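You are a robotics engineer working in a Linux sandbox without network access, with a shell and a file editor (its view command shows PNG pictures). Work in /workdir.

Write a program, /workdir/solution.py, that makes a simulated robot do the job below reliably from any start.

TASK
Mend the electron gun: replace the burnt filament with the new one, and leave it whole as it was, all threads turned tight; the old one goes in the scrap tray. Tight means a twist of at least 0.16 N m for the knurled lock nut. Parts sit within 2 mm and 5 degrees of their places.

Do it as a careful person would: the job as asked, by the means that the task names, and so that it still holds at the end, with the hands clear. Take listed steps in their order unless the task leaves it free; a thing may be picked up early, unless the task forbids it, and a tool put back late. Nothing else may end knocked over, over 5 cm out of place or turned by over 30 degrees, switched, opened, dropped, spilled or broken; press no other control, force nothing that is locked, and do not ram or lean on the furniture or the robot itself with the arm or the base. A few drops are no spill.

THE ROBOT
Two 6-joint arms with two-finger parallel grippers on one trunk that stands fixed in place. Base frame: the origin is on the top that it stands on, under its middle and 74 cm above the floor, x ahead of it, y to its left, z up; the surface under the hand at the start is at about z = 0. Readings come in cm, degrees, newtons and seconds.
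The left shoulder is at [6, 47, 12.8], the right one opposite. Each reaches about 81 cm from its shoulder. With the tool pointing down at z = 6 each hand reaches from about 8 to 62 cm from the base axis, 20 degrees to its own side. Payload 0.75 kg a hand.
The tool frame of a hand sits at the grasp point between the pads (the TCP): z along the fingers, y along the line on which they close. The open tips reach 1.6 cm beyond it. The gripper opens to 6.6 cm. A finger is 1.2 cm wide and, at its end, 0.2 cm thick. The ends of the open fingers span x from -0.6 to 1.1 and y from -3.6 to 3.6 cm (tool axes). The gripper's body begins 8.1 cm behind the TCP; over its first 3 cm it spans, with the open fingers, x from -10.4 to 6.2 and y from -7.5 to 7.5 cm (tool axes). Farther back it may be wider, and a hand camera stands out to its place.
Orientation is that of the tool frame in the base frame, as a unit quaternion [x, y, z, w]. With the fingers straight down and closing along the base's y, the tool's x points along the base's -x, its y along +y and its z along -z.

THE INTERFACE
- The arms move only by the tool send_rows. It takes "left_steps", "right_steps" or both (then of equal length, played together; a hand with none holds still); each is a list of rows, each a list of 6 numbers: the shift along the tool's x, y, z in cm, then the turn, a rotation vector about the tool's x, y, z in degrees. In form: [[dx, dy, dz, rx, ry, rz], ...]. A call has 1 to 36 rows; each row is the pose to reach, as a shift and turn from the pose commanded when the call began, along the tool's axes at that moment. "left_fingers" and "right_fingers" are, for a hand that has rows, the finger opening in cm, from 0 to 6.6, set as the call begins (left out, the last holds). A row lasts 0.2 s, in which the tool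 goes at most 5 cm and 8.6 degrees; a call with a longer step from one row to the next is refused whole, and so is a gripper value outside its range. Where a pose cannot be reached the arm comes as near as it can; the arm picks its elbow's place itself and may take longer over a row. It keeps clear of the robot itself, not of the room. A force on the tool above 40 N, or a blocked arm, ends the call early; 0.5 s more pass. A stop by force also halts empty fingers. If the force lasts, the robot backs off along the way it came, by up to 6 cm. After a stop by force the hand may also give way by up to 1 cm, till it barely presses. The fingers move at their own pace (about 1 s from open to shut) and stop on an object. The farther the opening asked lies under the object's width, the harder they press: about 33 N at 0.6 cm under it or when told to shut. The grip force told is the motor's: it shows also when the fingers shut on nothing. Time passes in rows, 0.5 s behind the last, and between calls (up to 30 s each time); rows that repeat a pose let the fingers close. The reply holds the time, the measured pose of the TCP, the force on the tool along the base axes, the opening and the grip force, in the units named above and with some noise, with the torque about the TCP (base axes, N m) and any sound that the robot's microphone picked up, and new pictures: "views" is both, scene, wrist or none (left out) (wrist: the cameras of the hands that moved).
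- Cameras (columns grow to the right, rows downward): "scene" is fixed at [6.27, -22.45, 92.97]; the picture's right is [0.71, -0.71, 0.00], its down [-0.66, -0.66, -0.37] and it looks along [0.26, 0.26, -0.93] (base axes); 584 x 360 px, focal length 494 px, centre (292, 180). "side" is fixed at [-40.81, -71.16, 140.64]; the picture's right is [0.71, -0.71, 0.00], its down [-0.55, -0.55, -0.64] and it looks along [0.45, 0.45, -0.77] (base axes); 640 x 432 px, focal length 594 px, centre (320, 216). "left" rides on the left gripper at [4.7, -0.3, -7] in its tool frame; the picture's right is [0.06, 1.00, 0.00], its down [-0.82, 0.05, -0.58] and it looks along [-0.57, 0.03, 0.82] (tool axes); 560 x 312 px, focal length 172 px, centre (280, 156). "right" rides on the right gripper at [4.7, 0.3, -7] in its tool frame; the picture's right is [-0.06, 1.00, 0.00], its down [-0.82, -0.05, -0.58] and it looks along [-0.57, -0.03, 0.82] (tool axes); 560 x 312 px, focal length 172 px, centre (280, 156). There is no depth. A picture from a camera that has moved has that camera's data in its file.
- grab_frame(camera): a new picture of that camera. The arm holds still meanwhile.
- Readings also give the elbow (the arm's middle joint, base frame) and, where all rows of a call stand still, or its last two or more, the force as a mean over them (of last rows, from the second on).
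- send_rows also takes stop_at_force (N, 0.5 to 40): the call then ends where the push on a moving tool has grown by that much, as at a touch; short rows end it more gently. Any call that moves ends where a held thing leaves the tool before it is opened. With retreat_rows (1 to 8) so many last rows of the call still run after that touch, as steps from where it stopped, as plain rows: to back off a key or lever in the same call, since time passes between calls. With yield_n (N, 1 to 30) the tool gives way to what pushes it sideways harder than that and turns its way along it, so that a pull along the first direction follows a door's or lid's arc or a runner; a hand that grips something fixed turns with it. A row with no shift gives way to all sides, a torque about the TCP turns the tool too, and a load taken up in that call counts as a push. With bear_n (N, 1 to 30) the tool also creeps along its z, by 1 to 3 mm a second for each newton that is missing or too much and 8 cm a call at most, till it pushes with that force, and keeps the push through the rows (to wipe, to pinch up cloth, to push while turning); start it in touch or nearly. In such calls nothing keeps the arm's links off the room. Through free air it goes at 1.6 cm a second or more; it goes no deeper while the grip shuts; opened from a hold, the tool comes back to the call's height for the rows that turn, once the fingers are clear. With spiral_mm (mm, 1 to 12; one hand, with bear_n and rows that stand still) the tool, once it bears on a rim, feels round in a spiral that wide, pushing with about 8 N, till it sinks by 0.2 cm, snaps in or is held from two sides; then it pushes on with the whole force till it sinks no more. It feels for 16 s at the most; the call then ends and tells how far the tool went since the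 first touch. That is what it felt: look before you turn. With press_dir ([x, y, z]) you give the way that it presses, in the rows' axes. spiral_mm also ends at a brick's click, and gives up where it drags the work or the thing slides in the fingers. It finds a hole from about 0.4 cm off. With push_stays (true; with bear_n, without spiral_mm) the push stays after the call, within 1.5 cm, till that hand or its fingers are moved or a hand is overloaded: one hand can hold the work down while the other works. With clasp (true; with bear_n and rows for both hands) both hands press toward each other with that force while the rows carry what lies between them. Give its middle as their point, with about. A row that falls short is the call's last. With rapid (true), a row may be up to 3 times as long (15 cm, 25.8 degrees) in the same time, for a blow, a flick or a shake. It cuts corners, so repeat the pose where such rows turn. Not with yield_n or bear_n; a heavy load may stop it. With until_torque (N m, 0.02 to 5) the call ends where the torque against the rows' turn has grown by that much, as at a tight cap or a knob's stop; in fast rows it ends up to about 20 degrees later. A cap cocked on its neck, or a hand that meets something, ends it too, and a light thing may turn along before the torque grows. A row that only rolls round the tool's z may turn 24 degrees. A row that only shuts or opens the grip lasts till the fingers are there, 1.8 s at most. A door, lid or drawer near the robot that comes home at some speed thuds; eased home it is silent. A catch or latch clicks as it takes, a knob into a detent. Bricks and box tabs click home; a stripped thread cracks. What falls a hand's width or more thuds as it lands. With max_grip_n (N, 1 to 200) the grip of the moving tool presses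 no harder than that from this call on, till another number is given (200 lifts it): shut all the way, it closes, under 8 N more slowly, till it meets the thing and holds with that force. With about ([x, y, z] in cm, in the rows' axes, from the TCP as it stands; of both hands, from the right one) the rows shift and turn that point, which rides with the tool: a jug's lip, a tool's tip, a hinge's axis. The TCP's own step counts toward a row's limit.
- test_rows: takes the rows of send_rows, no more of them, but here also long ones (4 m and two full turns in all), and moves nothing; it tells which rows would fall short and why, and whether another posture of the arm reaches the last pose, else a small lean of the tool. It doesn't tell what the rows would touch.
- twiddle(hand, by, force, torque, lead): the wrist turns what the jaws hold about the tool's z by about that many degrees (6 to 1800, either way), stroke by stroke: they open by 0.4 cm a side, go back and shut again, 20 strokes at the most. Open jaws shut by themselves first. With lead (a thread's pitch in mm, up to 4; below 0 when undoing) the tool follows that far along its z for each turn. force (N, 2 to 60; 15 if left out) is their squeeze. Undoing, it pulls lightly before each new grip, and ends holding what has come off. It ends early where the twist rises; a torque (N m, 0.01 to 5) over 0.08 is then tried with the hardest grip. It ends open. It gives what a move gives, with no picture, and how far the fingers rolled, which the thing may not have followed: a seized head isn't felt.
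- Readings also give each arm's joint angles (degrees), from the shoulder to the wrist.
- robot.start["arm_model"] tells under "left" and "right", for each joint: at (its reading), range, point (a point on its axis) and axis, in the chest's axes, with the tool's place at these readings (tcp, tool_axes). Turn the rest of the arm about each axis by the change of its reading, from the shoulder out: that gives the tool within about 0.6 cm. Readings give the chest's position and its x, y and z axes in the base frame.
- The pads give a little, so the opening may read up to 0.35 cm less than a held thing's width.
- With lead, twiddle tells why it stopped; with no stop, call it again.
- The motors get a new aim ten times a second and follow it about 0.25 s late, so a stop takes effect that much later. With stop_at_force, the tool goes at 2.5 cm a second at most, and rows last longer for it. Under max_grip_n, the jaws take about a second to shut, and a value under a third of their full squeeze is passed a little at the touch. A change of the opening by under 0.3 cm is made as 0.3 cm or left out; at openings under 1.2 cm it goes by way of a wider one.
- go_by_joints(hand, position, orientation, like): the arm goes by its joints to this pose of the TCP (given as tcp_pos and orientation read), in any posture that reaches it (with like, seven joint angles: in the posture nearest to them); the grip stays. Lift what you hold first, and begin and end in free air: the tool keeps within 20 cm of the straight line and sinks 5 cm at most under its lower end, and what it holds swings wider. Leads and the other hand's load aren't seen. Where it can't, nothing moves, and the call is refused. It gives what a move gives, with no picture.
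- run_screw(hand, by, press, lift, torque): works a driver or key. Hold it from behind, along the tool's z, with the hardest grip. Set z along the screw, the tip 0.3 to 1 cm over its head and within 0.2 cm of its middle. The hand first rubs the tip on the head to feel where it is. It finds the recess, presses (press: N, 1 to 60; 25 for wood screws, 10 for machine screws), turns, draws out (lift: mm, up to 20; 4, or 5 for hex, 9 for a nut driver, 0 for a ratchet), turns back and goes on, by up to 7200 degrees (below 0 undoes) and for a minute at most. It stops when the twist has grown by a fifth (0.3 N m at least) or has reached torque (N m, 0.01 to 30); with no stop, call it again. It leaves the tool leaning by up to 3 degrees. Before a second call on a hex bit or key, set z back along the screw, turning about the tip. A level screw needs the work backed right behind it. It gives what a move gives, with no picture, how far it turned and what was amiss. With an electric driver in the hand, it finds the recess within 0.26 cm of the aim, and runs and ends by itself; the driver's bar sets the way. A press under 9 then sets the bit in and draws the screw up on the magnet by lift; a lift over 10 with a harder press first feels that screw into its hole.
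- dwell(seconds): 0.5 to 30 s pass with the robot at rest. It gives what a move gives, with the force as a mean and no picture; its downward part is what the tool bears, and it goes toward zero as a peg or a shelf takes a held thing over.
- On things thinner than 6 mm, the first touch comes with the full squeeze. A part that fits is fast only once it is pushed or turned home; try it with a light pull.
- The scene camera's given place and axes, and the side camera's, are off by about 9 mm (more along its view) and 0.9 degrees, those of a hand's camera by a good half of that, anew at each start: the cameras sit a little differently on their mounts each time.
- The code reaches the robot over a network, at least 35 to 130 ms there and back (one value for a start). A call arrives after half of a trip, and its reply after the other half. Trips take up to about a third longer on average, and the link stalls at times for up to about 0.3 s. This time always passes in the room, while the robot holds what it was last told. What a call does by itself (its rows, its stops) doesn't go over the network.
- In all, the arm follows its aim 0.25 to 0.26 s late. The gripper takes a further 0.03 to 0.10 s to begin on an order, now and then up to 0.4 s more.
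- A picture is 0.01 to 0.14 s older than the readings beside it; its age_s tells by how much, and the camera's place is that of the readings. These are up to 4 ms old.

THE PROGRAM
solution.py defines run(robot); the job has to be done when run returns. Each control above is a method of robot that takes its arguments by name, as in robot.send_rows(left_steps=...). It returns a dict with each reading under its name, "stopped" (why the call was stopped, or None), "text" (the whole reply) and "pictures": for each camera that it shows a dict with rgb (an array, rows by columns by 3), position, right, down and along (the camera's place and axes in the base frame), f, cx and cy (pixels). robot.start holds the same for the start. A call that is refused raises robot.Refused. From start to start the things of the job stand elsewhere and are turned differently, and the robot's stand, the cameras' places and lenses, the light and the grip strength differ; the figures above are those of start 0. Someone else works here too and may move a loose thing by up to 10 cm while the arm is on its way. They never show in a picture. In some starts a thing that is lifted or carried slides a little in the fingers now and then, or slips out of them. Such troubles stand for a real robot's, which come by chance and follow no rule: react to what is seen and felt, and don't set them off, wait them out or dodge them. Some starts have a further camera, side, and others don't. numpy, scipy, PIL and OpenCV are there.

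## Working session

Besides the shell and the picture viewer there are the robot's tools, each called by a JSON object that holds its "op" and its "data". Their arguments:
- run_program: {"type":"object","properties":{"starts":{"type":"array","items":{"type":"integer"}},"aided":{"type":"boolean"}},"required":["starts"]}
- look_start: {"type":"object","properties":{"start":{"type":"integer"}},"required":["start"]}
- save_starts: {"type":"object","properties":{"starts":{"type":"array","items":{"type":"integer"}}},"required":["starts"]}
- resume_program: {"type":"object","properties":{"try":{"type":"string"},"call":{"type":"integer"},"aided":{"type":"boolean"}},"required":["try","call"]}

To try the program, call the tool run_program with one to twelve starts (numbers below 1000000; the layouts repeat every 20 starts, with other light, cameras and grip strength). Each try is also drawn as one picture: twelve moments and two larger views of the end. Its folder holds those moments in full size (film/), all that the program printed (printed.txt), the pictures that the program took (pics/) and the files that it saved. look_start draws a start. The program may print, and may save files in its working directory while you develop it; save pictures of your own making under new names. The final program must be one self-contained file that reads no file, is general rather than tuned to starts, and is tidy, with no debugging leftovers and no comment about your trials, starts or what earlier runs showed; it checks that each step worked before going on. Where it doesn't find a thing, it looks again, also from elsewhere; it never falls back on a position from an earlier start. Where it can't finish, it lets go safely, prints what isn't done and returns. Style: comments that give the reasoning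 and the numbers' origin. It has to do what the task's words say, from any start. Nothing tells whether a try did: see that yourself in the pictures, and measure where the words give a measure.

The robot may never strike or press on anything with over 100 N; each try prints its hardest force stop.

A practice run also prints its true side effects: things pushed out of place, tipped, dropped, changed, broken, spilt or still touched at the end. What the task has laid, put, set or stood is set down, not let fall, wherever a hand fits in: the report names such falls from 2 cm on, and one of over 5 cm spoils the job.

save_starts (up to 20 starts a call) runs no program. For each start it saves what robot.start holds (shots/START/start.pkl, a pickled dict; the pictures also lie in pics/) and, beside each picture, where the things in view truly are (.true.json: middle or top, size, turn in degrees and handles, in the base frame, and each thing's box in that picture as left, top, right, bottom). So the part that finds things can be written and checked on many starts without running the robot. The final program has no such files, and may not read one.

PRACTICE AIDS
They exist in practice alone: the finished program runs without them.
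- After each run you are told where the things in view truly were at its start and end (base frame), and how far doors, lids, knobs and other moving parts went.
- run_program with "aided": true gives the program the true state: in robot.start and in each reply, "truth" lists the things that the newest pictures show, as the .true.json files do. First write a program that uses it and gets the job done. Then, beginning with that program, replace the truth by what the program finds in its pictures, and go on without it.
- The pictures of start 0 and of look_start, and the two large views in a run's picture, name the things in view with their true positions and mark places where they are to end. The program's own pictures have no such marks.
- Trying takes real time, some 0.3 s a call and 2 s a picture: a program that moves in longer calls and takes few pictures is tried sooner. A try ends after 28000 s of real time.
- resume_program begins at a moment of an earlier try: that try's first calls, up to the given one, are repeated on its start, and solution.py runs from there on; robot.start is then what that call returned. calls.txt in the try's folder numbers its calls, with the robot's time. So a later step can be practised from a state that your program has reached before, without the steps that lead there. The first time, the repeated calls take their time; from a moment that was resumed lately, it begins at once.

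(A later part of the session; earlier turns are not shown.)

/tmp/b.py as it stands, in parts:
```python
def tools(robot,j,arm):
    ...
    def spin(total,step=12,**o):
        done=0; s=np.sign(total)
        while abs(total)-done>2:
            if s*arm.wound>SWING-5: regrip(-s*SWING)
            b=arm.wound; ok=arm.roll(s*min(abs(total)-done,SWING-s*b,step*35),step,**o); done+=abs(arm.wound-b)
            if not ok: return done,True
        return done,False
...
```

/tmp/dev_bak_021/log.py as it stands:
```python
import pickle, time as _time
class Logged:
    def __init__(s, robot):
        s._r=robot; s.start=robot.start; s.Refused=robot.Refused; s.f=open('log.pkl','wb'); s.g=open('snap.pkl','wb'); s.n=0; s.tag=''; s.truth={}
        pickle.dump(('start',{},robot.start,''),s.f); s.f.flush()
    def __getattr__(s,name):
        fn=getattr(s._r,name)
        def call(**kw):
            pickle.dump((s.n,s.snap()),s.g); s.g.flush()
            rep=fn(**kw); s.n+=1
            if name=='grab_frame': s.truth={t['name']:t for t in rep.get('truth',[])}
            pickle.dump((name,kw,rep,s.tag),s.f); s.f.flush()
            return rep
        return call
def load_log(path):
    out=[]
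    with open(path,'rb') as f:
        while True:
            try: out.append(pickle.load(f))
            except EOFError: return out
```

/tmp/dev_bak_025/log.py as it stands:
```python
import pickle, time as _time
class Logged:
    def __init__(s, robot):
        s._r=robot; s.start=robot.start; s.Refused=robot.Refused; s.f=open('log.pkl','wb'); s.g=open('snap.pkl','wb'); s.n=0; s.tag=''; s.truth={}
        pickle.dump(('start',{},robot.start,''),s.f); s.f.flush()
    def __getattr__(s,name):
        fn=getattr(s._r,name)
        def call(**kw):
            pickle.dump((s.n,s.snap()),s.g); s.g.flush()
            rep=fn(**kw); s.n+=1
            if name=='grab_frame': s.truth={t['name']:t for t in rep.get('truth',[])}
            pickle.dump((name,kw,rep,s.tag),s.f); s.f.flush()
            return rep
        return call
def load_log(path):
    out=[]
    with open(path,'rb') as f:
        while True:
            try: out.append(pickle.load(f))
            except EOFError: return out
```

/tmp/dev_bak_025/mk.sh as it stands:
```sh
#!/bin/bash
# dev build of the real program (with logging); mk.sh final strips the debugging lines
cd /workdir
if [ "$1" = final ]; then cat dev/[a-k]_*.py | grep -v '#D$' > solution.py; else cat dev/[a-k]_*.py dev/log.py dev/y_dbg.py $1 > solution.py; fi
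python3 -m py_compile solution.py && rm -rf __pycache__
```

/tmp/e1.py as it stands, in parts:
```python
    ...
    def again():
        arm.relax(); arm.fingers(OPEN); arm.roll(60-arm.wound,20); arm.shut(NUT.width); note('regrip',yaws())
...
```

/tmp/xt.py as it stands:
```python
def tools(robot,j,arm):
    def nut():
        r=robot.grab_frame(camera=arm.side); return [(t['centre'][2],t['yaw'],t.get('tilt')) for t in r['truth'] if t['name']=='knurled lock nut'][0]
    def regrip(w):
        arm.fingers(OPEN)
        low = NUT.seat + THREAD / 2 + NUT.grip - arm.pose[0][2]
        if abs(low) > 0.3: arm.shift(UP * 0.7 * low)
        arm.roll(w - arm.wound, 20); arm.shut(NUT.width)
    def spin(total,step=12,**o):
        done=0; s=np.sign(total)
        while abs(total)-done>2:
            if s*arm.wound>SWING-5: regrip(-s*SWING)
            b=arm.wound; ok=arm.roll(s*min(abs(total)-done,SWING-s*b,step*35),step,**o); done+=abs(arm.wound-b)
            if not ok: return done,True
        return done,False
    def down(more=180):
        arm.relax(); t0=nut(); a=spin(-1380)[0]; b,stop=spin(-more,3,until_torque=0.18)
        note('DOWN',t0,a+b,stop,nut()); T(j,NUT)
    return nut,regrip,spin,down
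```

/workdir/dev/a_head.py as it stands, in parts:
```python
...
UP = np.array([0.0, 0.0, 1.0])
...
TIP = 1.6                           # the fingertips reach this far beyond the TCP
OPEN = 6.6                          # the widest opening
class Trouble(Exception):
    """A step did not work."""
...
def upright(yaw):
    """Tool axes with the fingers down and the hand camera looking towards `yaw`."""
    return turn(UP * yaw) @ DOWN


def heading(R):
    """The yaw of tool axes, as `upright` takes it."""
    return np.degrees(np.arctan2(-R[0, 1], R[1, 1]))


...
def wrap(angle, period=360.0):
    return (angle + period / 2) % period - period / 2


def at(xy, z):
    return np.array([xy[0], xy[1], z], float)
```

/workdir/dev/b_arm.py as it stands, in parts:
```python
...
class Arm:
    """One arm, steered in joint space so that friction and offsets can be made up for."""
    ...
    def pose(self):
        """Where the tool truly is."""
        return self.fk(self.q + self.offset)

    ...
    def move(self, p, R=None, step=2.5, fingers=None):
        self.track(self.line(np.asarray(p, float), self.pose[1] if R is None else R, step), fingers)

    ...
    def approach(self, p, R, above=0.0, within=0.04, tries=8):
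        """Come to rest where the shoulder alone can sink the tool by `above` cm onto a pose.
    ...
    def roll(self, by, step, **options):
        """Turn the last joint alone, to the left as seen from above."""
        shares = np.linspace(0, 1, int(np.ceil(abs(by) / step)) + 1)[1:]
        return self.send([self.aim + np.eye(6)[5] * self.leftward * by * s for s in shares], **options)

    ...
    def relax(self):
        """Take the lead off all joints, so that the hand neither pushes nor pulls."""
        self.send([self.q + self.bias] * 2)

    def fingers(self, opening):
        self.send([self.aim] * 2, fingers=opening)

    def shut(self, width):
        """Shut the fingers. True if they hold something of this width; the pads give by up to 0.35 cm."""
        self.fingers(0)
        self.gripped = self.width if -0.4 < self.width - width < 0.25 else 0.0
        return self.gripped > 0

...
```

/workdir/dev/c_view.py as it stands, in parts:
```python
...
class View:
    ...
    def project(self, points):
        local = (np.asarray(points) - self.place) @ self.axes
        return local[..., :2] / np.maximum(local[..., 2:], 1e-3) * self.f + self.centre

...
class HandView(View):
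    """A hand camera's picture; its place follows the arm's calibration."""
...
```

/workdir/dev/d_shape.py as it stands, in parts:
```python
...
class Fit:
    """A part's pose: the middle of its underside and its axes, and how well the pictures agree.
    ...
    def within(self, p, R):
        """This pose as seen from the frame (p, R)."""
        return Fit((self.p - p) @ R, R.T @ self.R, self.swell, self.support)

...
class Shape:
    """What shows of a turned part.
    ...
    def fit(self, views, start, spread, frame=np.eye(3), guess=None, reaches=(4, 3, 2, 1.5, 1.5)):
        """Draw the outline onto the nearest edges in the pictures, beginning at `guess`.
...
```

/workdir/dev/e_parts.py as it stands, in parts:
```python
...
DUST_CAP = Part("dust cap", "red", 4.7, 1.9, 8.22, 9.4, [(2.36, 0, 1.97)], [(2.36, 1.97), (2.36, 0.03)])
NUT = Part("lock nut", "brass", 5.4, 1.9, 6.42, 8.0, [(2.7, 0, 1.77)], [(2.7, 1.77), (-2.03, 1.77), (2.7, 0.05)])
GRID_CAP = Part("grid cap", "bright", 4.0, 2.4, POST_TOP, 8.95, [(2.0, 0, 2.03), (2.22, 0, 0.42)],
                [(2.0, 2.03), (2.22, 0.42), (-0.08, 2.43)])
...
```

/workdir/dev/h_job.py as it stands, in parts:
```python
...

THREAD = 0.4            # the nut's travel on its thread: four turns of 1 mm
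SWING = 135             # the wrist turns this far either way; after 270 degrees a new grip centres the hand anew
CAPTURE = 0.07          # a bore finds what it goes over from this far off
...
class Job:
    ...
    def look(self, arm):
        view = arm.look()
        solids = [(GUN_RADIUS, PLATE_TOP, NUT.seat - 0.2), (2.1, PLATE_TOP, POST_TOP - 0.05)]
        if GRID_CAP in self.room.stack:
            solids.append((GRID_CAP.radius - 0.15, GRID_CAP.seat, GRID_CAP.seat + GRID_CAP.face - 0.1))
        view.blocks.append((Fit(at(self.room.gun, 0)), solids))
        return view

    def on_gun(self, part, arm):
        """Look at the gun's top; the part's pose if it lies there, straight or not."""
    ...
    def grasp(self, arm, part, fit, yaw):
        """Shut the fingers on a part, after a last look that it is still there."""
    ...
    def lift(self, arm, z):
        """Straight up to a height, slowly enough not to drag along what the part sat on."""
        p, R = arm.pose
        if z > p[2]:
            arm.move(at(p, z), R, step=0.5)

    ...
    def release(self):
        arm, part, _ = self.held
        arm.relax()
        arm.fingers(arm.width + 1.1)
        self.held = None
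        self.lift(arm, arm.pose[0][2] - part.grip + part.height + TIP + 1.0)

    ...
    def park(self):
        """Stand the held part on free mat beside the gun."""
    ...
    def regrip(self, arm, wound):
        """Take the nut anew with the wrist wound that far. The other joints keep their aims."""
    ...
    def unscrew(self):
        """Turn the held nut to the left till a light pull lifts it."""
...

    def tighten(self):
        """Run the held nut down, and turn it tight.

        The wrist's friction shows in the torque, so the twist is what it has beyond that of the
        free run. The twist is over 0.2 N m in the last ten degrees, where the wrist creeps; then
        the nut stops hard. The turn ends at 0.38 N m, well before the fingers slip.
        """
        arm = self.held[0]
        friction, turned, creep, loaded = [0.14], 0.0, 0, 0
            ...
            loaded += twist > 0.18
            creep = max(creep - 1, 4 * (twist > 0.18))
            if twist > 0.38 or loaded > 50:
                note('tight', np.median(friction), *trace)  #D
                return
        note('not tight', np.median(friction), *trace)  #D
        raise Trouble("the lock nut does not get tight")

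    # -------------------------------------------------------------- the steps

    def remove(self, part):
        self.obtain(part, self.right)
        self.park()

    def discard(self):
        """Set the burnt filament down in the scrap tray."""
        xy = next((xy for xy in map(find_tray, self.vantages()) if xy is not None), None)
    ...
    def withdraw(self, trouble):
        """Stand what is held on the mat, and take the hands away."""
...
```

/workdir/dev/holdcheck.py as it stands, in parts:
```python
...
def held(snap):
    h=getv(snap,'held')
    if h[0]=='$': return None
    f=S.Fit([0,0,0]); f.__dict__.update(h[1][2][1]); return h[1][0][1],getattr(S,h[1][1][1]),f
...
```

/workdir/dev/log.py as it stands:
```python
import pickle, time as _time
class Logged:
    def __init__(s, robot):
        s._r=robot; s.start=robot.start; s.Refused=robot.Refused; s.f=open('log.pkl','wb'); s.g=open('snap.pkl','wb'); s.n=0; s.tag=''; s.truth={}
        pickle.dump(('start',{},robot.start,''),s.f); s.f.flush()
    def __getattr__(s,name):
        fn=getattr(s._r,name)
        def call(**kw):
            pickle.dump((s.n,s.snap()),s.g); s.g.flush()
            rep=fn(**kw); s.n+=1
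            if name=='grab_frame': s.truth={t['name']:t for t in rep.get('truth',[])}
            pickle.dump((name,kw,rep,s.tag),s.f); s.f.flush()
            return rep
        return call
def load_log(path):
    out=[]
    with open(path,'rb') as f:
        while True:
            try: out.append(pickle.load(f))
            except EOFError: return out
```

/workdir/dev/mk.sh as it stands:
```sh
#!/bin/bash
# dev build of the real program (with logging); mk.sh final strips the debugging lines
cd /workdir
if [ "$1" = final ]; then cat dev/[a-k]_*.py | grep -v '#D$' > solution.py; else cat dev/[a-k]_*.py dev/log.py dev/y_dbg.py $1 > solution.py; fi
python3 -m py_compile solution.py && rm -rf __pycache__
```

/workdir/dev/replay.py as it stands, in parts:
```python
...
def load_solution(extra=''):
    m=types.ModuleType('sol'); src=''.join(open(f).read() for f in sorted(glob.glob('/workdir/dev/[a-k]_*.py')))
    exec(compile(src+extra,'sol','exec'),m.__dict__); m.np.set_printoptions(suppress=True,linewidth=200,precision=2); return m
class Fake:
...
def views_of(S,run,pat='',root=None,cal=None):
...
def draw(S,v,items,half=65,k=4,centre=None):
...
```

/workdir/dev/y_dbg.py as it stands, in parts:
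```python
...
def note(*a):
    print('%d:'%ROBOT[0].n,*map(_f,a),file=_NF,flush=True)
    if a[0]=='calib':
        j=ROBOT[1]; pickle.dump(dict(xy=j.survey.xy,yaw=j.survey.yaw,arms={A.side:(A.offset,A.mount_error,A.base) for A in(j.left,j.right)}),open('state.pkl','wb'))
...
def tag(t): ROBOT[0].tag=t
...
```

```bash
cd /workdir && cat dev/replay.py
```

```text
import sys,glob,types; sys.path.insert(0,'/workdir/dev')
from log import *
def load_solution(extra=''):
    m=types.ModuleType('sol'); src=''.join(open(f).read() for f in sorted(glob.glob('/workdir/dev/[a-k]_*.py')))
    exec(compile(src+extra,'sol','exec'),m.__dict__); m.np.set_printoptions(suppress=True,linewidth=200,precision=2); return m
class Fake:
    def __init__(s,start): s.start=start
def views_of(S,run,pat='',root=None,cal=None):
    import re
    log=load_log(f'/workdir/runs/{run}/log.pkl'); st=pickle.load(open(f'/workdir/runs/{cal or run}/state.pkl','rb'))
    start=pickle.load(open('/workdir/runs/'+(root or st.get('root',run))+'/log.pkl','rb'))[2]
    arms={s:S.Arm(Fake(start),s) for s in('left','right')}
    if 'offset' in st: arms['right'].offset=st['offset']; arms['right'].mount_error=st['mount_error']
    for s,(o,m,*b) in st.get('arms',{}).items(): arms[s].offset=o; arms[s].mount_error=m; arms[s].base=b[0] if b else arms[s].base
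    out=[]
    for n,kw,rep,t in log:
        for a in arms.values():
            if a.side+'_tcp_pos' in rep and a.side+'_joint angles' in rep: a.take(rep)
        if n=='grab_frame' and kw['camera'] in arms and re.search(pat,t):
            v=S.HandView(rep['pictures'][kw['camera']],arms[kw['camera']]); v.tag=t; v.truth=rep.get('truth'); out.append(v)
    return out
def draw(S,v,items,half=65,k=4,centre=None):
    import cv2,numpy as np
    c=(v.project(items[0][1].p+S.UP) if centre is None else np.array(centre)).round().astype(int)
    M=np.array([[k,0,-k*(c[0]-half)],[0,k,-k*(c[1]-half)]],float)
    im=cv2.warpAffine(np.clip(v.rgb,0,255).astype("u1"),M,(2*half*k,2*half*k),flags=cv2.INTER_CUBIC)
    for (shape,fit),col in zip(items,[(0,255,0),(255,0,255),(0,128,255),(255,255,0)]*9):
        P=shape.outline(v,fit)[1] if hasattr(shape,'outline') else v.project(fit.place(shape))
        for p in P: cv2.circle(im,tuple((((p-c+half)*k)*16).round().astype(int).tolist()),14,col,-1,cv2.LINE_AA,4)
    return im
```

```bash
cd /workdir && cat > /tmp/an36.py <<'E'
import sys; sys.path.insert(0,'/workdir/dev')
import replay,numpy as np,pickle,cv2
S=replay.load_solution()
NR=S.Shape([(2.7,0,1.77),(1.95,1.77,2.8)],[(2.7,1.77),(-2.03,1.77)])
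CP=S.Shape([(2.0,0,2.03)],[(2.0,2.03),(-0.08,2.43)])
ims=[]
for s in (1,3,11,2,9,7):
    run=f'036_start{s}'; g=pickle.load(open(f'runs/{run}/state.pkl','rb'))['xy']
    V=replay.views_of(S,run,'^test|^pre$')
    for v in V:
        n=NR.fit([v],S.Fit(S.at(g,6.43)),[.3,.3,.02,0,0,0,.3]); c=CP.fit([v],S.Fit(S.at(n.p,7.22)),[.3,.3,.02,0,0,0,.3])
        print(s,v.tag.ljust(20),'hd %4.0f'%S.heading(v.tool),(10*(c.p-n.p)[:2]).round(2),(10*(c.p-n.p)@v.tool)[:2].round(2),'%.2f %.2f'%(n.support,c.support))
        if s==1 and len(ims)<4: ims.append(replay.draw(S,v,[(NR,n),(CP,c)],half=75,k=3,centre=v.project(n.p+2*S.UP)))
cv2.imwrite('/tmp/a.png',np.hstack(ims)[...,::-1])
E
python3 /tmp/an36.py | grep test
```

```text
1 test 0 1>none        hd  152 [-0.08 -0.27] [-0.02  0.27] 0.64 0.77
1 test 1 2>grip        hd   15 [ 0.38 -0.17] [-0.33 -0.27] 0.68 0.84
1 test 0 1>grip        hd  -30 [0.29 0.03] [-0.21  0.15] 0.70 0.88
1 test 0 2>slow        hd  -33 [ 0.04 -0.02] [-0.04 -0.  ] 0.74 0.82
1 test 0 2>wobble      hd  -35 [0.17 0.05] [-0.14  0.17] 0.60 0.83
1 test 0 2>clamp       hd  -34 [-0.09 -0.3 ] [-0.16 -0.24] 0.67 0.86
1 test 0 2>rock        hd  -35 [-0.07 -0.1 ] [-0.1   0.03] 0.60 0.82
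1 test 0 2>twistback   hd  -34 [0.43 0.04] [-0.39  0.29] 0.71 0.87
1 test 1 2>twist       hd  -12 [ 0.82 -0.14] [-0.84  0.  ] 0.68 0.91
1 test 1 1>none        hd  -14 [ 0.78 -0.19] [-0.79 -0.02] 0.65 0.90
1 test 0 1>side        hd  -28 [ 0.65 -0.53] [-0.84 -0.16] 0.76 0.86
1 test 0 2>long        hd  -37 [ 0.74 -0.5 ] [-0.94  0.04] 0.73 0.87
1 test 0 2>none        hd  -36 [ 0.68 -0.47] [-0.88  0.02] 0.74 0.84
3 test 0 1>side        hd  -24 [ 0.78 -0.27] [-0.85  0.03] 0.69 0.86
3 test 0 2>clamp       hd  -34 [ 0.74 -0.13] [-0.69  0.25] 0.64 0.89
3 test 0 2>twist       hd  -19 [0.46 0.25] [-0.38  0.39] 0.71 0.84
3 test 0 2>long        hd  -12 [0.49 0.24] [-0.45  0.32] 0.70 0.93
3 test 1 2>twistback   hd   19 [0.47 0.16] [-0.52 -0.01] 0.78 0.90
3 test 0 1>grip        hd  -25 [ 0.29 -0.48] [-0.48 -0.28] 0.76 0.86
11 test 0 1>side        hd  -29 [ 0.42 -0.53] [-0.61 -0.3 ] 0.75 0.83
11 test 1 2>twistback   hd   15 [0.13 0.3 ] [-0.2   0.23] 0.82 0.85
11 test 0 1>side        hd  -27 [ 0.16 -0.55] [-0.36 -0.45] 0.68 0.84
11 test 0 2>grip        hd  -27 [ 0.06 -0.55] [-0.33 -0.5 ] 0.77 0.82
11 test 0 2>none        hd  -28 [ 0.04 -0.54] [-0.29 -0.49] 0.78 0.82
11 test 0 2>long        hd  -36 [ 0.   -0.53] [-0.31 -0.46] 0.79 0.86
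11 test 0 2>wobble      hd  -36 [ 0.05 -0.56] [-0.41 -0.39] 0.76 0.85
11 test 0 2>clamp       hd  -33 [ 0.34 -0.56] [-0.59 -0.26] 0.69 0.88
11 test 0 2>twist       hd  -27 [0.03 0.26] [0.11 0.18] 0.63 0.84
11 test 1 2>slow        hd  -32 [0.02 0.24] [0.06 0.18] 0.59 0.81
11 test 0 1>side        hd  -27 [0.47 0.65] [-0.11  0.75] 0.66 0.85
2 test 0 1>side        hd  -26 [0.25 0.22] [-0.19  0.28] 0.76 0.86
2 test 0 2>wobble      hd  -31 [0.31 0.09] [-0.3  0.3] 0.86 0.92
2 test 0 2>twist       hd  -39 [0.24 0.19] [-0.09  0.24] 0.75 0.92
2 test 0 2>slow        hd  -38 [0.32 0.25] [-0.16  0.34] 0.73 0.88
2 test 0 2>long        hd  -36 [0.45 0.46] [-0.13  0.61] 0.59 0.86
2 test 0 2>grip        hd  -25 [ 0.75 -0.1 ] [-0.77  0.18] 0.78 0.91
9 test 0 1>grip        hd  -29 [ 0.41 -0.64] [-0.69 -0.34] 0.74 0.95
9 test 0 2>clamp       hd  -33 [ 0.29 -0.69] [-0.67 -0.42] 0.55 0.88
9 test 0 2>grip        hd  -27 [-0.5  -0.78] [ 0.04 -0.81] 0.50 0.95
9 test 0 2>rock        hd  -35 [ 0.   -0.54] [-0.38 -0.25] 0.72 0.91
9 test 0 2>long        hd  -37 [-0.01 -0.62] [-0.46 -0.28] 0.77 0.97
9 test 0 2>none        hd  -36 [ 0.01 -0.56] [-0.4  -0.23] 0.72 0.98
7 test 0 1>grip        hd  -31 [ 0.8  -0.31] [-0.86  0.11] 0.76 0.91
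7 test 0 2>none        hd  -34 [ 0.83 -0.32] [-0.9   0.16] 0.78 0.91
7 test 0 2>clamp       hd  -33 [0.77 0.1 ] [-0.68  0.47] 0.72 0.91
7 test 0 2>rock        hd  -34 [0.93 0.25] [-0.87  0.78] 0.73 0.86
```

View /tmp/a.png

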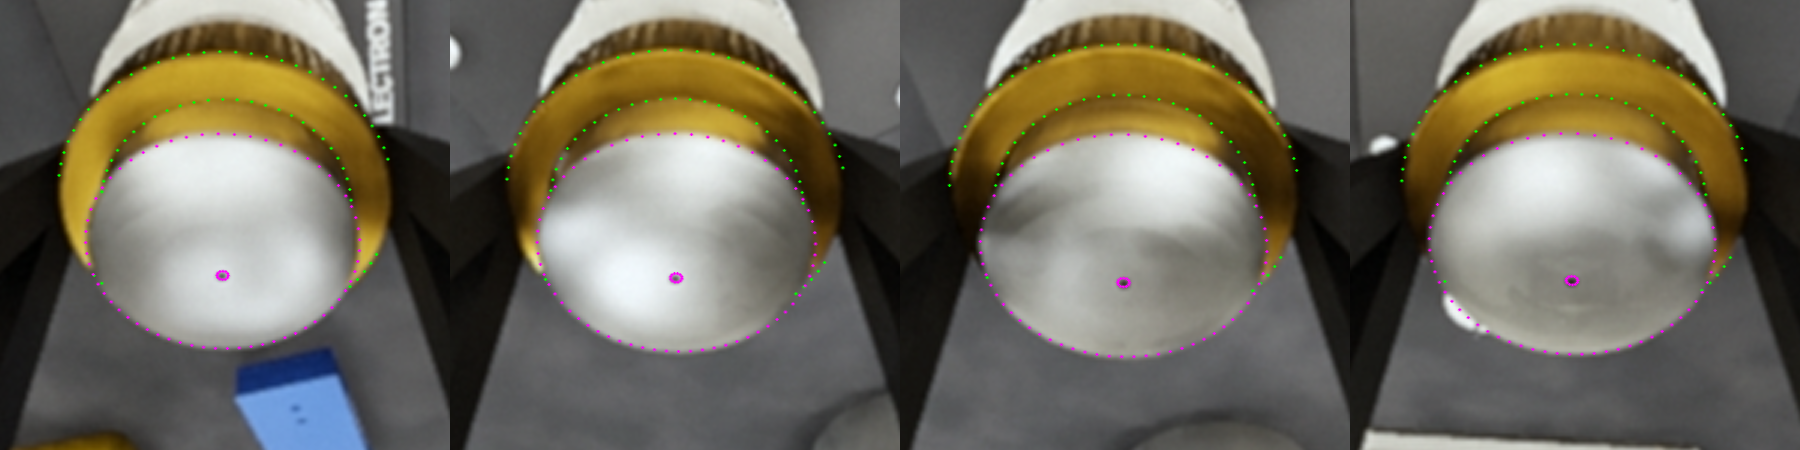

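```bash
cd /workdir && cp -r dev /tmp/dev_bak_036 && python3 - <<'E'
s=open('/workdir/dev/h_job.py').read()
a=s.index('    def tighten(self):'); b=s.index('    # -------------------------------------------------------------- the steps')
s=s[:a]+'''    def centre_grid_cap(self):
        """Let go of the nut, pinch the grid cap into its middle from two sides, and take the nut again."""
        arm, _, hold = self.held
        middle = hold.p[1]      # where, along the tool's y, the fingers shut
        self.release()
        for yaw in (90, 0):
            # The fingertips stand halfway up what shows of the cap's wall.
            R = upright(yaw)
            p = at(self.room.gun, GRID_CAP.seat + GRID_CAP.face - 0.6 + TIP) - middle * R[:, 1]
            arm.move(p + UP * 1.5, R, fingers=OPEN)
            for _ in range(6):
                arm.approach(p, R, within=0.03, tries=3)
                tag('centre')  #D
                view = self.look(arm)
                nut, cap = (part.fit([view], Fit(at(self.room.gun, part.seat)), [0.3, 0.3, 0.05, 0, 0, 0, 0.3])
                            .within(view.tcp, view.tool).p[1] for part in (NUT, GRID_CAP))
                note('  centre', yaw, 'hand', 10 * (nut - middle), 'cap', 10 * (cap - nut), arm.tries)  #D
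                if abs(cap - nut) < 0.02:
                    break
                p = at(view.tcp + (nut - middle) * R[:, 1], p[2])
                if abs(nut - middle) < 0.02:
                    arm.fingers(0)
                    arm.fingers(OPEN)
        self.grasp(arm, NUT, Fit(at(self.room.gun, NUT.seat)), heading(arm.pose[1]) + SWING - arm.wound)

    def screw_down(self, by):
        """Turn the held nut to the right, by that much at most. True if it got tight.

        The wrist's friction shows in the torque, so the twist is what it has beyond that of the
        free run. The twist is over 0.2 N m in the last ten degrees, where the wrist creeps; then
        the nut stops hard. The turn ends at 0.38 N m, well before the fingers slip.
        """
        arm = self.held[0]
        friction, turned, creep, loaded = [0.14], 0.0, 0, 0
        arm.relax()
        trace = []  #D
        while turned < by - 3 or creep:
            if arm.wound < (-SWING - 25 if creep else -SWING + 5):
                self.regrip(arm, SWING)
            before = arm.wound
            if creep:
                arm.roll(-0.7, 1)
            elif arm.roll(-min(105, SWING + arm.wound, by - turned), 3, until_torque=0.18):
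                friction.append(arm.torque[2])
            else:
                creep = 20
            turned += before - arm.wound
            twist = arm.torque[2] - np.median(friction)
            trace.append('%.0f/%.2f' % (turned, twist))  #D
            loaded += twist > 0.18
            creep = max(creep - 1, 4 * (twist > 0.18))
            if twist > 0.38 or loaded > 30:
                note('tight', np.median(friction), *trace)  #D
                return True
        note('not tight', np.median(friction), *trace)  #D
        return False

    def tighten(self):
        """Run the held nut down to its seat.

        The grid cap has half a millimetre of play in the nut. If it touches the nut's lip, the
        nut runs on past its seat and at last drags the cap and the filament round. So the cap is
        centred before the last stroke, and that stroke is taken back if it finds no seat.
        """
        if self.screw_down(TURNS * 360 - 170):
            raise Trouble("the lock nut jams on its thread")
        for _ in range(6):
            self.centre_grid_cap()
            if self.screw_down(2 * SWING - 10):
                return
            self.held[0].roll(2 * SWING - 10, 12)
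        if not self.screw_down(TURNS * 360):
            raise Trouble("the lock nut does not get tight")

'''+s[b:]
s=s.replace("THREAD = 0.4            # the nut's travel on its thread: four turns of 1 mm\n","TURNS, THREAD = 4, 0.4  # the nut's travel on its thread, in turns and in cm\n")
open('/workdir/dev/h_job.py','w').write(s)
E
cat > /tmp/e10.py <<'E'
def run(robot):
    robot=Logged(robot); robot.g=open('/dev/null','wb'); robot.snap=lambda:None
    j=Job(robot); arm=j.right; nut,regrip,spin,down=tools(robot,j,arm); P=j.persist
    rng=np.random.default_rng(int(abs(robot.start['right_tcp_pos'][0])*1e4+abs(robot.start['left_tcp_pos'][1])*100))
    def pos():
        r=robot.grab_frame(camera='right'); t={t['name']:t for t in r['truth']}
        return 1400+wrap(-90-t['knurled lock nut']['yaw']-1400)
    def take(w=-100):
        j.grasp(arm,NUT,Fit(at(j.room.gun,NUT.seat)),heading(arm.pose[1])+w-arm.wound); arm.relax()
    def side():
        j.release(); R=upright(0); p=at(j.room.gun,10.15)
        arm.move(p+UP*1.5,R,fingers=5.4); arm.approach(p,R,tries=1); arm.shut(4.0); arm.relax(); p=arm.pose[0]
        a=rng.uniform(0,7); arm.move(p+0.3*np.array([np.cos(a),np.sin(a),0]),R,step=0.3)
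        arm.fingers(OPEN); arm.move(p+UP*1.5); P(take)
    def breakaway(label):
        out=[]
        for k in range(16): arm.roll(1.2,0.6); out.append('%.2f'%-arm.torque[2])
        note('RESULT breakaway',label,*out)
    P(j.calibrate); P(j.remove,DUST_CAP)
    j.on_gun(NUT,arm); P(take); breakaway('original')
    try:
        pushed=False
        while robot.n<520:
            spin(pos()-1270,12)
            if not pushed: side()
            n=robot.n; j.centre_grid_cap(); n=robot.n-n; r1=j.screw_down(260); note('RESULT','R1' if r1 else 'R2',n,'%.0f'%pos())
            pushed=not r1
            if r1:
                pushed=rng.random()<0.6
                if pushed: side()
                else: j.release(); P(take)
                breakaway('pushed' if pushed else 'plain')
        j.unscrew(); j.lift(arm,13); j.room.stack.pop(NUT); j.park()
    except Trouble as t:
        note('RESULT ended',t)
    j.withdraw(None)
E
cat /tmp/xt.py /tmp/e10.py > /tmp/b.py; dev/mk.sh /tmp/b.py
```

```text
(no output)
```

{"op": "run_program", "data": {"starts": [0,1,2,3,4,7,11], "aided": true}}

```text
start 0: the program ran to its end; ended at 1424 s after 643 calls; force stops 0; side effects: none; picture: runs/037_start0/film.png
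truly, at the start (base frame, cm): new filament middle [31.5, -6.7, 1.5], turned -143.0 degrees; dust cap middle [23.0, -0.5, 9.3], turned -90.0 degrees; knurled lock nut middle [23.0, -0.5, 7.3], turned -90.0 degrees; scrap top [36.1, 7.0, 0.4], turned -90.0 degrees; leaflet middle [55.2, -6.0, 13.3], turned -88.0 degrees; filament holder middle [24.0, 13.5, 0.8], turned -91.0 degrees; scrap tray middle [36.1, 7.0, 1.3], turned -90.0 degrees
truly, at the end (base frame, cm): new filament middle [31.5, -6.7, 1.5], turned -143.0 degrees; grid cap middle [23.0, -0.5, 8.5], turned -88.0 degrees; dust cap middle [21.5, -13.3, 1.1], turned -91.0 degrees; knurled lock nut middle [28.6, -13.5, 0.9], turned 133.0 degrees; scrap top [36.1, 7.0, 0.4], turned -90.0 degrees; filament holder middle [24.0, 13.5, 0.8], turned -91.0 degrees; scrap tray middle [36.1, 7.0, 1.3], turned -90.0 degrees; curing box door middle [45.7, 73.9, 25.2], turned to 0.0 degrees (shut 0.0, open 110.0); curing box middle [35.1, 77.0, 24.5], turned 90.0 degrees
truly, parts that move: curing box door turns from 0 (shut) to 110 (open) degrees: 0 at the start, 0 to 0 on the way, 0 at the end

start 1: the program ran to its end; ended at 1436 s after 600 calls; force stops 0; side effects: none; picture: runs/037_start1/film.png
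truly, at the start (base frame, cm): new filament middle [32.3, -2.4, 1.5], turned -5.0 degrees; dust cap middle [23.0, -0.5, 9.3], turned -90.0 degrees; knurled lock nut middle [23.0, -0.5, 7.3], turned -90.0 degrees; scrap top [36.0, 22.6, 0.4], turned -84.0 degrees; leaflet middle [53.5, -10.6, 13.3], turned -84.0 degrees; filament holder middle [23.1, 17.3, 0.8], turned -82.0 degrees; scrap tray middle [36.0, 22.6, 1.3], turned -84.0 degrees
truly, at the end (base frame, cm): new filament middle [32.3, -2.4, 1.5], turned -5.0 degrees; grid cap middle [23.0, -0.5, 8.5], turned -86.0 degrees; dust cap middle [21.5, -13.6, 1.1], turned -90.0 degrees; knurled lock nut middle [28.7, -13.2, 0.9], turned 132.0 degrees; scrap top [36.0, 22.6, 0.4], turned -84.0 degrees; filament holder middle [23.1, 17.3, 0.8], turned -82.0 degrees; scrap tray middle [36.0, 22.6, 1.3], turned -84.0 degrees; curing box door middle [45.7, 73.9, 25.2], turned to 0.0 degrees (shut 0.0, open 110.0); curing box middle [35.1, 77.0, 24.5], turned 90.0 degrees; leaflet middle [53.5, -10.6, 13.3], turned -84.0 degrees
truly, parts that move: curing box door turns from 0 (shut) to 110 (open) degrees: 0 at the start, 0 to 0 on the way, 0 at the end

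start 2: the program ran to its end; ended at 1362 s after 665 calls; force stops 0; side effects: none; picture: runs/037_start2/film.png
truly, at the start (base frame, cm): new filament middle [9.1, 3.9, 1.5], turned 164.0 degrees; dust cap middle [18.0, -0.5, 9.3], turned -90.0 degrees; knurled lock nut middle [18.0, -0.5, 7.3], turned -90.0 degrees; scrap top [31.4, 17.1, 0.4], turned -76.0 degrees; leaflet middle [41.1, -12.7, 13.3], turned -91.0 degrees; scrap tray middle [31.4, 17.1, 1.3], turned -76.0 degrees; filament holder middle [19.7, 18.4, 0.8], turned -114.0 degrees
truly, at the end (base frame, cm): new filament middle [9.1, 3.9, 1.5], turned 164.0 degrees; grid cap middle [18.0, -0.6, 8.5], turned -84.0 degrees; dust cap middle [16.7, -13.2, 1.1], turned -91.0 degrees; knurled lock nut middle [9.2, -13.5, 0.9], turned -168.0 degrees; scrap top [31.4, 17.1, 0.4], turned -76.0 degrees; filament holder middle [19.7, 18.4, 0.8], turned -114.0 degrees; scrap tray middle [31.4, 17.1, 1.3], turned -76.0 degrees; leaflet middle [41.1, -12.7, 13.3], turned -91.0 degrees; curing box door middle [40.7, 73.9, 25.2], turned to 0.0 degrees (shut 0.0, open 110.0); curing box middle [30.1, 77.0, 24.5], turned 90.0 degrees
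truly, parts that move: curing box door turns from 0 (shut) to 110 (open) degrees: 0 at the start, 0 to 0 on the way, 0 at the end

start 3: the program ran to its end; ended at 1547 s after 619 calls; force stops 0; side effects: none; picture: runs/037_start3/film.png
truly, at the start (base frame, cm): new filament middle [15.7, -0.7, 1.3], turned 89.0 degrees; dust cap middle [23.0, -0.5, 9.3], turned -90.0 degrees; knurled lock nut middle [23.0, -0.5, 7.3], turned -90.0 degrees; scrap top [35.0, 17.4, 0.4], turned -90.0 degrees; scrap tray middle [35.0, 17.4, 1.3], turned -90.0 degrees; filament holder middle [25.3, 17.7, 0.8], turned -109.0 degrees; leaflet middle [53.5, 2.8, 13.3], turned -96.0 degrees
truly, at the end (base frame, cm): new filament middle [15.7, -0.7, 1.3], turned 89.0 degrees; grid cap middle [23.0, -0.5, 8.5], turned -87.0 degrees; dust cap middle [21.9, -13.3, 1.1], turned -90.0 degrees; knurled lock nut middle [29.0, -14.8, 0.9], turned 132.0 degrees; scrap top [35.0, 17.4, 0.4], turned -90.0 degrees; filament holder middle [25.3, 17.7, 0.8], turned -109.0 degrees; scrap tray middle [35.0, 17.4, 1.3], turned -90.0 degrees; curing box door middle [45.7, 73.9, 25.2], turned to 0.0 degrees (shut 0.0, open 110.0); curing box middle [35.1, 77.0, 24.5], turned 90.0 degrees
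truly, parts that move: curing box door turns from 0 (shut) to 110 (open) degrees: 0 at the start, 0 to 0 on the way, 0 at the end

start 4: the program ran to its end; ended at 1415 s after 623 calls; force stops 0; side effects: none; picture: runs/037_start4/film.png
truly, at the start (base frame, cm): new filament middle [26.8, 3.9, 1.5], turned 146.0 degrees; dust cap middle [18.0, -0.5, 9.3], turned -90.0 degrees; knurled lock nut middle [18.0, -0.5, 7.3], turned -90.0 degrees; scrap top [36.4, 17.1, 0.4], turned -108.0 degrees; leaflet middle [46.3, -14.1, 13.3], turned -82.0 degrees; filament holder middle [21.2, 16.7, 0.8], turned -91.0 degrees; scrap tray middle [36.4, 17.1, 1.3], turned -108.0 degrees
truly, at the end (base frame, cm): new filament middle [26.8, 3.9, 1.5], turned 146.0 degrees; grid cap middle [18.0, -0.5, 8.5], turned -90.0 degrees; dust cap middle [16.9, -13.7, 1.1], turned -90.0 degrees; knurled lock nut middle [9.4, -13.6, 0.9], turned 134.0 degrees; scrap top [36.4, 17.1, 0.4], turned -108.0 degrees; filament holder middle [21.2, 16.7, 0.8], turned -91.0 degrees; scrap tray middle [36.4, 17.1, 1.3], turned -108.0 degrees; leaflet middle [46.3, -14.1, 13.3], turned -82.0 degrees; curing box door middle [40.7, 73.9, 25.2], turned to 0.0 degrees (shut 0.0, open 110.0); curing box middle [30.1, 77.0, 24.5], turned 90.0 degrees
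truly, parts that move: curing box door turns from 0 (shut) to 110 (open) degrees: 0 at the start, 0 to 0 on the way, 0 at the end

start 7: the program ran to its end; ended at 1420 s after 642 calls; force stops 0; side effects: none; picture: runs/037_start7/film.png
truly, at the start (base frame, cm): new filament middle [20.4, 8.1, 1.5], turned -45.0 degrees; dust cap middle [23.0, -0.5, 9.3], turned -90.0 degrees; knurled lock nut middle [23.0, -0.5, 7.3], turned -90.0 degrees; scrap top [36.0, 12.2, 0.4], turned -84.0 degrees; scrap tray middle [36.0, 12.2, 1.3], turned -84.0 degrees; filament holder middle [23.3, 16.6, 0.8], turned -122.0 degrees; leaflet middle [54.2, 4.1, 13.3], turned -87.0 degrees
truly, at the end (base frame, cm): new filament middle [20.4, 8.1, 1.5], turned -45.0 degrees; grid cap middle [23.0, -0.5, 8.5], turned -85.0 degrees; dust cap middle [21.6, -13.6, 1.1], turned -90.0 degrees; knurled lock nut middle [28.8, -14.3, 0.9], turned 133.0 degrees; scrap top [36.0, 12.2, 0.4], turned -84.0 degrees; filament holder middle [23.3, 16.6, 0.8], turned -122.0 degrees; scrap tray middle [36.0, 12.2, 1.3], turned -84.0 degrees; curing box door middle [45.7, 73.9, 25.2], turned to 0.0 degrees (shut 0.0, open 110.0); curing box middle [35.1, 77.0, 24.5], turned 90.0 degrees
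truly, parts that move: curing box door turns from 0 (shut) to 110 (open) degrees: 0 at the start, 0 to 0 on the way, 0 at the end

start 11: the program ran to its end; ended at 1481 s after 643 calls; force stops 0; side effects: none; picture: runs/037_start11/film.png
truly, at the start (base frame, cm): new filament middle [15.7, 14.2, 1.5], turned 75.0 degrees; dust cap middle [23.0, -0.5, 9.3], turned -90.0 degrees; knurled lock nut middle [23.0, -0.5, 7.3], turned -90.0 degrees; scrap top [37.0, 20.2, 0.4], turned -67.0 degrees; leaflet middle [55.5, 1.2, 13.3], turned -87.0 degrees; filament holder middle [25.5, 15.1, 0.8], turned -88.0 degrees; scrap tray middle [37.0, 20.2, 1.3], turned -67.0 degrees
truly, at the end (base frame, cm): new filament middle [15.7, 14.2, 1.5], turned 75.0 degrees; grid cap middle [23.0, -0.5, 8.5], turned -88.0 degrees; dust cap middle [21.7, -13.5, 1.1], turned -90.0 degrees; knurled lock nut middle [29.0, -14.8, 0.9], turned -166.0 degrees; scrap top [37.0, 20.2, 0.4], turned -67.0 degrees; filament holder middle [25.5, 15.1, 0.8], turned -88.0 degrees; scrap tray middle [37.0, 20.2, 1.3], turned -67.0 degrees; curing box door middle [45.7, 73.9, 25.2], turned to 0.0 degrees (shut 0.0, open 110.0); curing box middle [35.1, 77.0, 24.5], turned 90.0 degrees
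truly, parts that move: curing box door turns from 0 (shut) to 110 (open) degrees: 0 at the start, 0 to 0 on the way, 0 at the end
```

```bash
cd /workdir; for s in 0 1 2 3 4 7 11; do echo "-- $s"; grep -E "RESULT|HITCH" runs/037_start$s/notes.txt | cut -d' ' -f3- | sed 's/0\././g' | cut -c1-110; done
```

```text
-- 0
breakaway original .38 .13 .17 .11 .09 .16 .09 .16 .14 .13 .14 .10 .16 .12 .12 .11
R1 37 1440
breakaway plain .43 .43 .41 .38 .36 .10 .14 .18 .15 .13 .16 .13 .10 .11 .10 .14
R1 33 1440
breakaway pushed .43 .12 .20 .14 .12 .14 .17 .15 .14 .14 .16 .16 .20 .15 .13 .14
R2 43 1531
R2 52 1531
R2 36 1532
R2 46 1533
-- 1
breakaway original .45 .18 .16 .18 .18 .15 .19 .15 .12 .12 .11 .14 .16 .10 .19 .11
R2 50 1530
R2 58 1536
R2 47 1534
R2 53 1534
R2 26 1536
R2 28 1536
R2 21 1534
-- 2
breakaway original .42 .20 .22 .18 .18 .17 .16 .15 .20 .15 .17 .15 .15 .13 .15 .12
R2 44 1530
R1 32 1440
breakaway pushed .19 .21 .25 .32 .31 .36 .38 .13 .15 .17 .16 .15 .15 .17 .20 .20
R1 56 1440
breakaway plain .12 .20 .23 .28 .31 .35 .47 .45 .39 .42 .40 .41 .44 .19 .17 .19
R1 44 1440
breakaway plain .18 .27 .31 .29 .36 .42 .45 .49 .49 .49 .48 .43 .20 .22 .20 .23
R1 29 1440
breakaway pushed .21 .28 .28 .28 .34 .37 .21 .17 .21 .17 .23 .17 .19 .17 .17 .22
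-- 3
breakaway original .40 .19 .12 .13 .15 .13 .12 .13 .15 .13 .13 .14 .14 .19 .15 .16
R2 39 1531
R2 42 1532
R2 41 1532
R2 62 1532
R2 63 1531
R2 58 1531
-- 4
breakaway original .40 .14 .15 .16 .19 .19 .21 .19 .13 .17 .15 .21 .17 .14 .17 .15
R1 64 1440
breakaway plain .11 .16 .22 .25 .20 .34 .43 .39 .43 .43 .43 .16 .12 .16 .17 .16
R1 43 1440
breakaway plain .14 .19 .19 .24 .30 .37 .42 .45 .40 .44 .41 .16 .20 .13 .12 .19
R2 63 1532
R2 67 1531
-- 7
breakaway original .41 .16 .20 .13 .18 .12 .19 .13 .17 .15 .16 .16 .13 .15 .16 .15
R1 43 1440
breakaway plain .40 .43 .45 .40 .48 .49 .16 .17 .16 .17 .14 .18 .16 .18 .16 .21
R2 62 1531
R2 55 1534
R1 55 1440
breakaway pushed .44 .16 .14 .17 .15 .18 .17 .13 .20 .18 .16 .18 .17 .18 .14 .14
R2 48 1531
-- 11
breakaway original .44 .17 .13 .15 .20 .18 .18 .16 .16 .19 .11 .14 .11 .19 .15 .20
R2 42 1531
R2 43 1533
R2 45 1532
R2 43 1534
R1 37 1440
breakaway plain .37 .47 .41 .41 .44 .44 .45 .15 .12 .18 .13 .14 .13 .08 .14 .13
R1 53 1440
breakaway plain .43 .44 .18 .13 .12 .18 .11 .20 .12 .18 .15 .14 .14 .14 .20 .11
```

```bash
cd /workdir && for s in 0 2; do echo "-- $s"; grep -E "centre |RESULT R" runs/037_start$s/notes.txt | cut -d' ' -f2- | sed 's/  *centre//; s/hand/h/; s/cap/c/' | tr '\n' ';' | sed 's/RESULT \(R[12] [0-9]* [0-9]*\);/=> \1\n/g'; done
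```

```text
-- 0
 90 h -1.33 c 0.04 3; 0 h 0.48 c -0.59 1; 0 h -0.52 c -0.50 1; 0 h 0.24 c -0.55 2; 0 h 0.64 c -0.47 3; 0 h 0.09 c -0.61 2; 0 h -0.30 c -0.26 3;=> R1 37 1440
 90 h -0.99 c -0.16 3; 0 h 0.63 c 0.52 3; 0 h -0.03 c 0.52 3; 0 h -0.24 c 0.13 3;=> R1 33 1440
 90 h -1.74 c 0.18 3; 0 h 0.09 c 0.34 1; 0 h -0.60 c -0.23 3; 0 h 0.11 c -0.21 1; 0 h -0.81 c -0.36 3; 0 h -0.34 c -0.34 3; 0 h 0.48 c -0.41 3;=> R2 43 1531
 90 h -1.41 c 0.26 3; 90 h -1.10 c 0.30 3; 90 h -0.72 c 0.36 3; 90 h -2.11 c 0.29 3; 90 h -0.91 c 0.20 3; 90 h -2.34 c 0.24 3; 0 h 0.14 c -0.44 3; 0 h -0.20 c 0.34 2; 0 h 0.13 c 0.15 3;=> R2 52 1531
 90 h -1.80 c 0.35 3; 90 h -0.74 c 0.31 3; 90 h -1.31 c 0.30 3; 90 h -1.13 c 0.34 1; 90 h -0.86 c 0.38 1; 90 h -1.54 c 0.36 3; 0 h -0.23 c 0.17 2;=> R2 36 1532
 90 h -0.49 c 0.38 3; 90 h -2.32 c 0.29 3; 90 h 0.01 c 0.21 3; 90 h -0.33 c 0.30 3; 90 h -1.66 c 0.35 3; 90 h -0.89 c 0.41 3; 0 h 0.26 c 0.17 3;=> R2 46 1533
-- 2
 90 h 1.47 c 0.06 3; 0 h -0.10 c 0.55 1; 0 h 0.48 c 0.24 3; 0 h 0.03 c 0.27 1; 0 h -0.35 c 0.22 3; 0 h -0.11 c 0.22 2; 0 h -0.23 c 0.37 3;=> R2 44 1530
 90 h 0.17 c -0.06 3; 0 h -0.76 c 0.33 3; 0 h 0.02 c 0.35 2; 0 h -0.27 c -0.15 3;=> R1 32 1440
 90 h 0.70 c 0.35 2; 90 h 1.00 c 0.26 1; 90 h 0.93 c 0.28 1; 90 h 0.95 c 0.33 3; 90 h -0.15 c 0.32 3; 90 h 0.77 c 0.36 3; 0 h -0.24 c -0.41 1; 0 h -0.10 c -0.35 1; 0 h -0.03 c -0.30 3; 0 h -0.09 c -0.49 3; 0 h -0.16 c 0.03 3;=> R1 56 1440
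 90 h 0.70 c -0.25 3; 90 h 0.58 c -0.31 3; 90 h 1.31 c -0.26 3; 90 h 1.16 c -0.29 3; 90 h 0.30 c -0.29 3; 90 h 0.71 c -0.31 1; 0 h -0.08 c 0.38 1; 0 h -0.25 c 0.00 3;=> R1 44 1440
 90 h 0.76 c -0.07 2; 0 h -0.83 c 0.46 3; 0 h -0.24 c 0.44 1; 0 h -0.15 c 0.51 2; 0 h -0.43 c -0.07 1;=> R1 29 1440
```

```bash
cd /workdir
cat > /tmp/an37.py <<'E'
import sys; sys.path.insert(0,'/workdir/dev')
import replay,numpy as np,pickle
from log import load_log
S=replay.load_solution()
for s in (0,2):
    run=f'037_start{s}'; log=load_log(f'runs/{run}/log.pkl'); st=pickle.load(open(f'runs/{run}/state.pkl','rb'))
    A=S.Arm(replay.Fake(log[0][2]),'right'); A.offset,A.mount_error,A.base=st['arms']['right']; k=0; prev=None
    for n,kw,rep,t in log[1:]:
        if n=='send_rows': A.take(rep); prev=rep
        if n=='grab_frame' and t=='centre' and kw['camera']=='right':
            v=S.HandView(rep['pictures']['right'],A); k+=1
            if k<22 and k>10: print(s,'hd %3.0f'%S.heading(v.tool),'view-pose mm',10*(v.tcp-A.pose[0]),'dq',v.q-A.q,'moved',10*(np.array(rep.get('right_tcp_pos',[0,0,0]))-prev['right_tcp_pos']), 'tcp',v.tcp)
E
python3 /tmp/an37.py
```

```text
0 hd   0 view-pose mm [ 0.12 -0.23  0.12] dq [-0.03 -0.04  0.05  0.03 -0.01  0.21] moved [-226.7    3.7 -103.3] tcp [22.19 -0.3  10.23]
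0 hd  90 view-pose mm [-1.18 -0.39  0.04] dq [ 0.09 -0.18  0.29  0.07 -0.13  0.08] moved [-226.8    4.7 -102.3] tcp [22.07 -0.42 10.12]
0 hd   0 view-pose mm [-0.28  0.06 -0.02] dq [ 0.02  0.   -0.    0.04  0.02 -0.03] moved [-227.4    3.9 -104.2] tcp [22.22 -0.29 10.31]
0 hd   0 view-pose mm [-0.02 -0.31 -0.39] dq [-0.03 -0.02  0.1   0.04 -0.05  0.03] moved [-226.2    2.8 -103.2] tcp [22.13 -0.22 10.18]
0 hd  -0 view-pose mm [ 0.02  0.03 -0.13] dq [-0.01  0.02 -0.01  0.03 -0.   -0.06] moved [-226.2    4.  -103.8] tcp [22.12 -0.31 10.26]
0 hd   0 view-pose mm [-0.02 -0.03 -0.16] dq [-0.01  0.02 -0.    0.03  0.01  0.07] moved [-225.6    2.9 -104.4] tcp [22.06 -0.2  10.32]
0 hd   0 view-pose mm [-0.   -0.19  0.09] dq [-0.02 -0.05  0.07  0.02 -0.03 -0.01] moved [-225.5    3.5 -104.2] tcp [22.06 -0.27 10.32]
0 hd  -0 view-pose mm [-0.07  0.05 -0.35] dq [ 0.02  0.04 -0.   -0.02 -0.01 -0.02] moved [-226.1    4.1 -103.4] tcp [22.11 -0.32 10.2 ]
0 hd  90 view-pose mm [-1.08 -0.2  -0.05] dq [ 0.06 -0.13  0.23  0.12 -0.12 -0.03] moved [-227.     4.1 -104.1] tcp [22.1  -0.34 10.3 ]
0 hd  90 view-pose mm [-0.95 -0.2  -0.14] dq [ 0.04 -0.15  0.28  0.13 -0.19  0.04] moved [-227.2    5.1 -102.7] tcp [22.14 -0.44 10.15]
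0 hd  90 view-pose mm [-0.97 -0.26  0.13] dq [ 0.03 -0.17  0.26  0.16 -0.15  0.06] moved [-227.5    5.  -102.8] tcp [22.16 -0.43 10.18]
2 hd   0 view-pose mm [ 0.18  0.34 -0.16] dq [-0.02  0.11 -0.15  0.02  0.07  0.06] moved [-176.     4.9 -103. ] tcp [18.09 -0.82 10.29]
2 hd  90 view-pose mm [ 0.8   0.47 -0.24] dq [-0.08  0.05 -0.04  0.01 -0.14 -0.14] moved [-177.5    4.2 -103.1] tcp [18.3  -0.74 10.28]
2 hd  90 view-pose mm [ 0.8   0.5  -0.26] dq [-0.09  0.03  0.01  0.02 -0.21 -0.15] moved [-177.5    3.8 -103.1] tcp [18.3  -0.69 10.29]
2 hd  90 view-pose mm [ 0.64  0.4  -0.07] dq [-0.09 -0.    0.01  0.08 -0.18 -0.15] moved [-177.5    3.3 -101.8] tcp [18.29 -0.66 10.17]
2 hd  90 view-pose mm [0.86 0.32 0.13] dq [-0.1  -0.01 -0.02  0.04 -0.13 -0.16] moved [-177.6    2.7 -102.4] tcp [18.32 -0.6  10.25]
2 hd  90 view-pose mm [ 0.86  0.33 -0.1 ] dq [-0.13 -0.    0.02  0.1  -0.18 -0.12] moved [-176.5    2.6 -102.1] tcp [18.21 -0.58 10.19]
2 hd  90 view-pose mm [ 0.89  0.27 -0.14] dq [-0.1  -0.    0.03  0.01 -0.18 -0.15] moved [-177.4    1.9 -102.8] tcp [18.3  -0.53 10.26]
2 hd  -0 view-pose mm [ 0.16 -0.01 -0.2 ] dq [-0.01  0.05 -0.04 -0.03  0.04  0.04] moved [-176.7    5.  -102.5] tcp [18.16 -0.87 10.23]
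2 hd  -0 view-pose mm [ 0.19  0.1  -0.29] dq [-0.02  0.06 -0.04 -0.01  0.01  0.05] moved [-177.1    5.1 -102.8] tcp [18.2  -0.87 10.25]
2 hd   0 view-pose mm [ 0.1   0.33 -0.1 ] dq [ 0.03  0.08 -0.11 -0.09  0.05  0.01] moved [-177.2    5.5 -103.1] tcp [18.2  -0.89 10.3 ]
2 hd  -0 view-pose mm [-0.03  0.36 -0.02] dq [ 0.01  0.08 -0.13  0.01  0.07  0.04] moved [-177.5    5.3 -102.3] tcp [18.22 -0.86 10.23]
```

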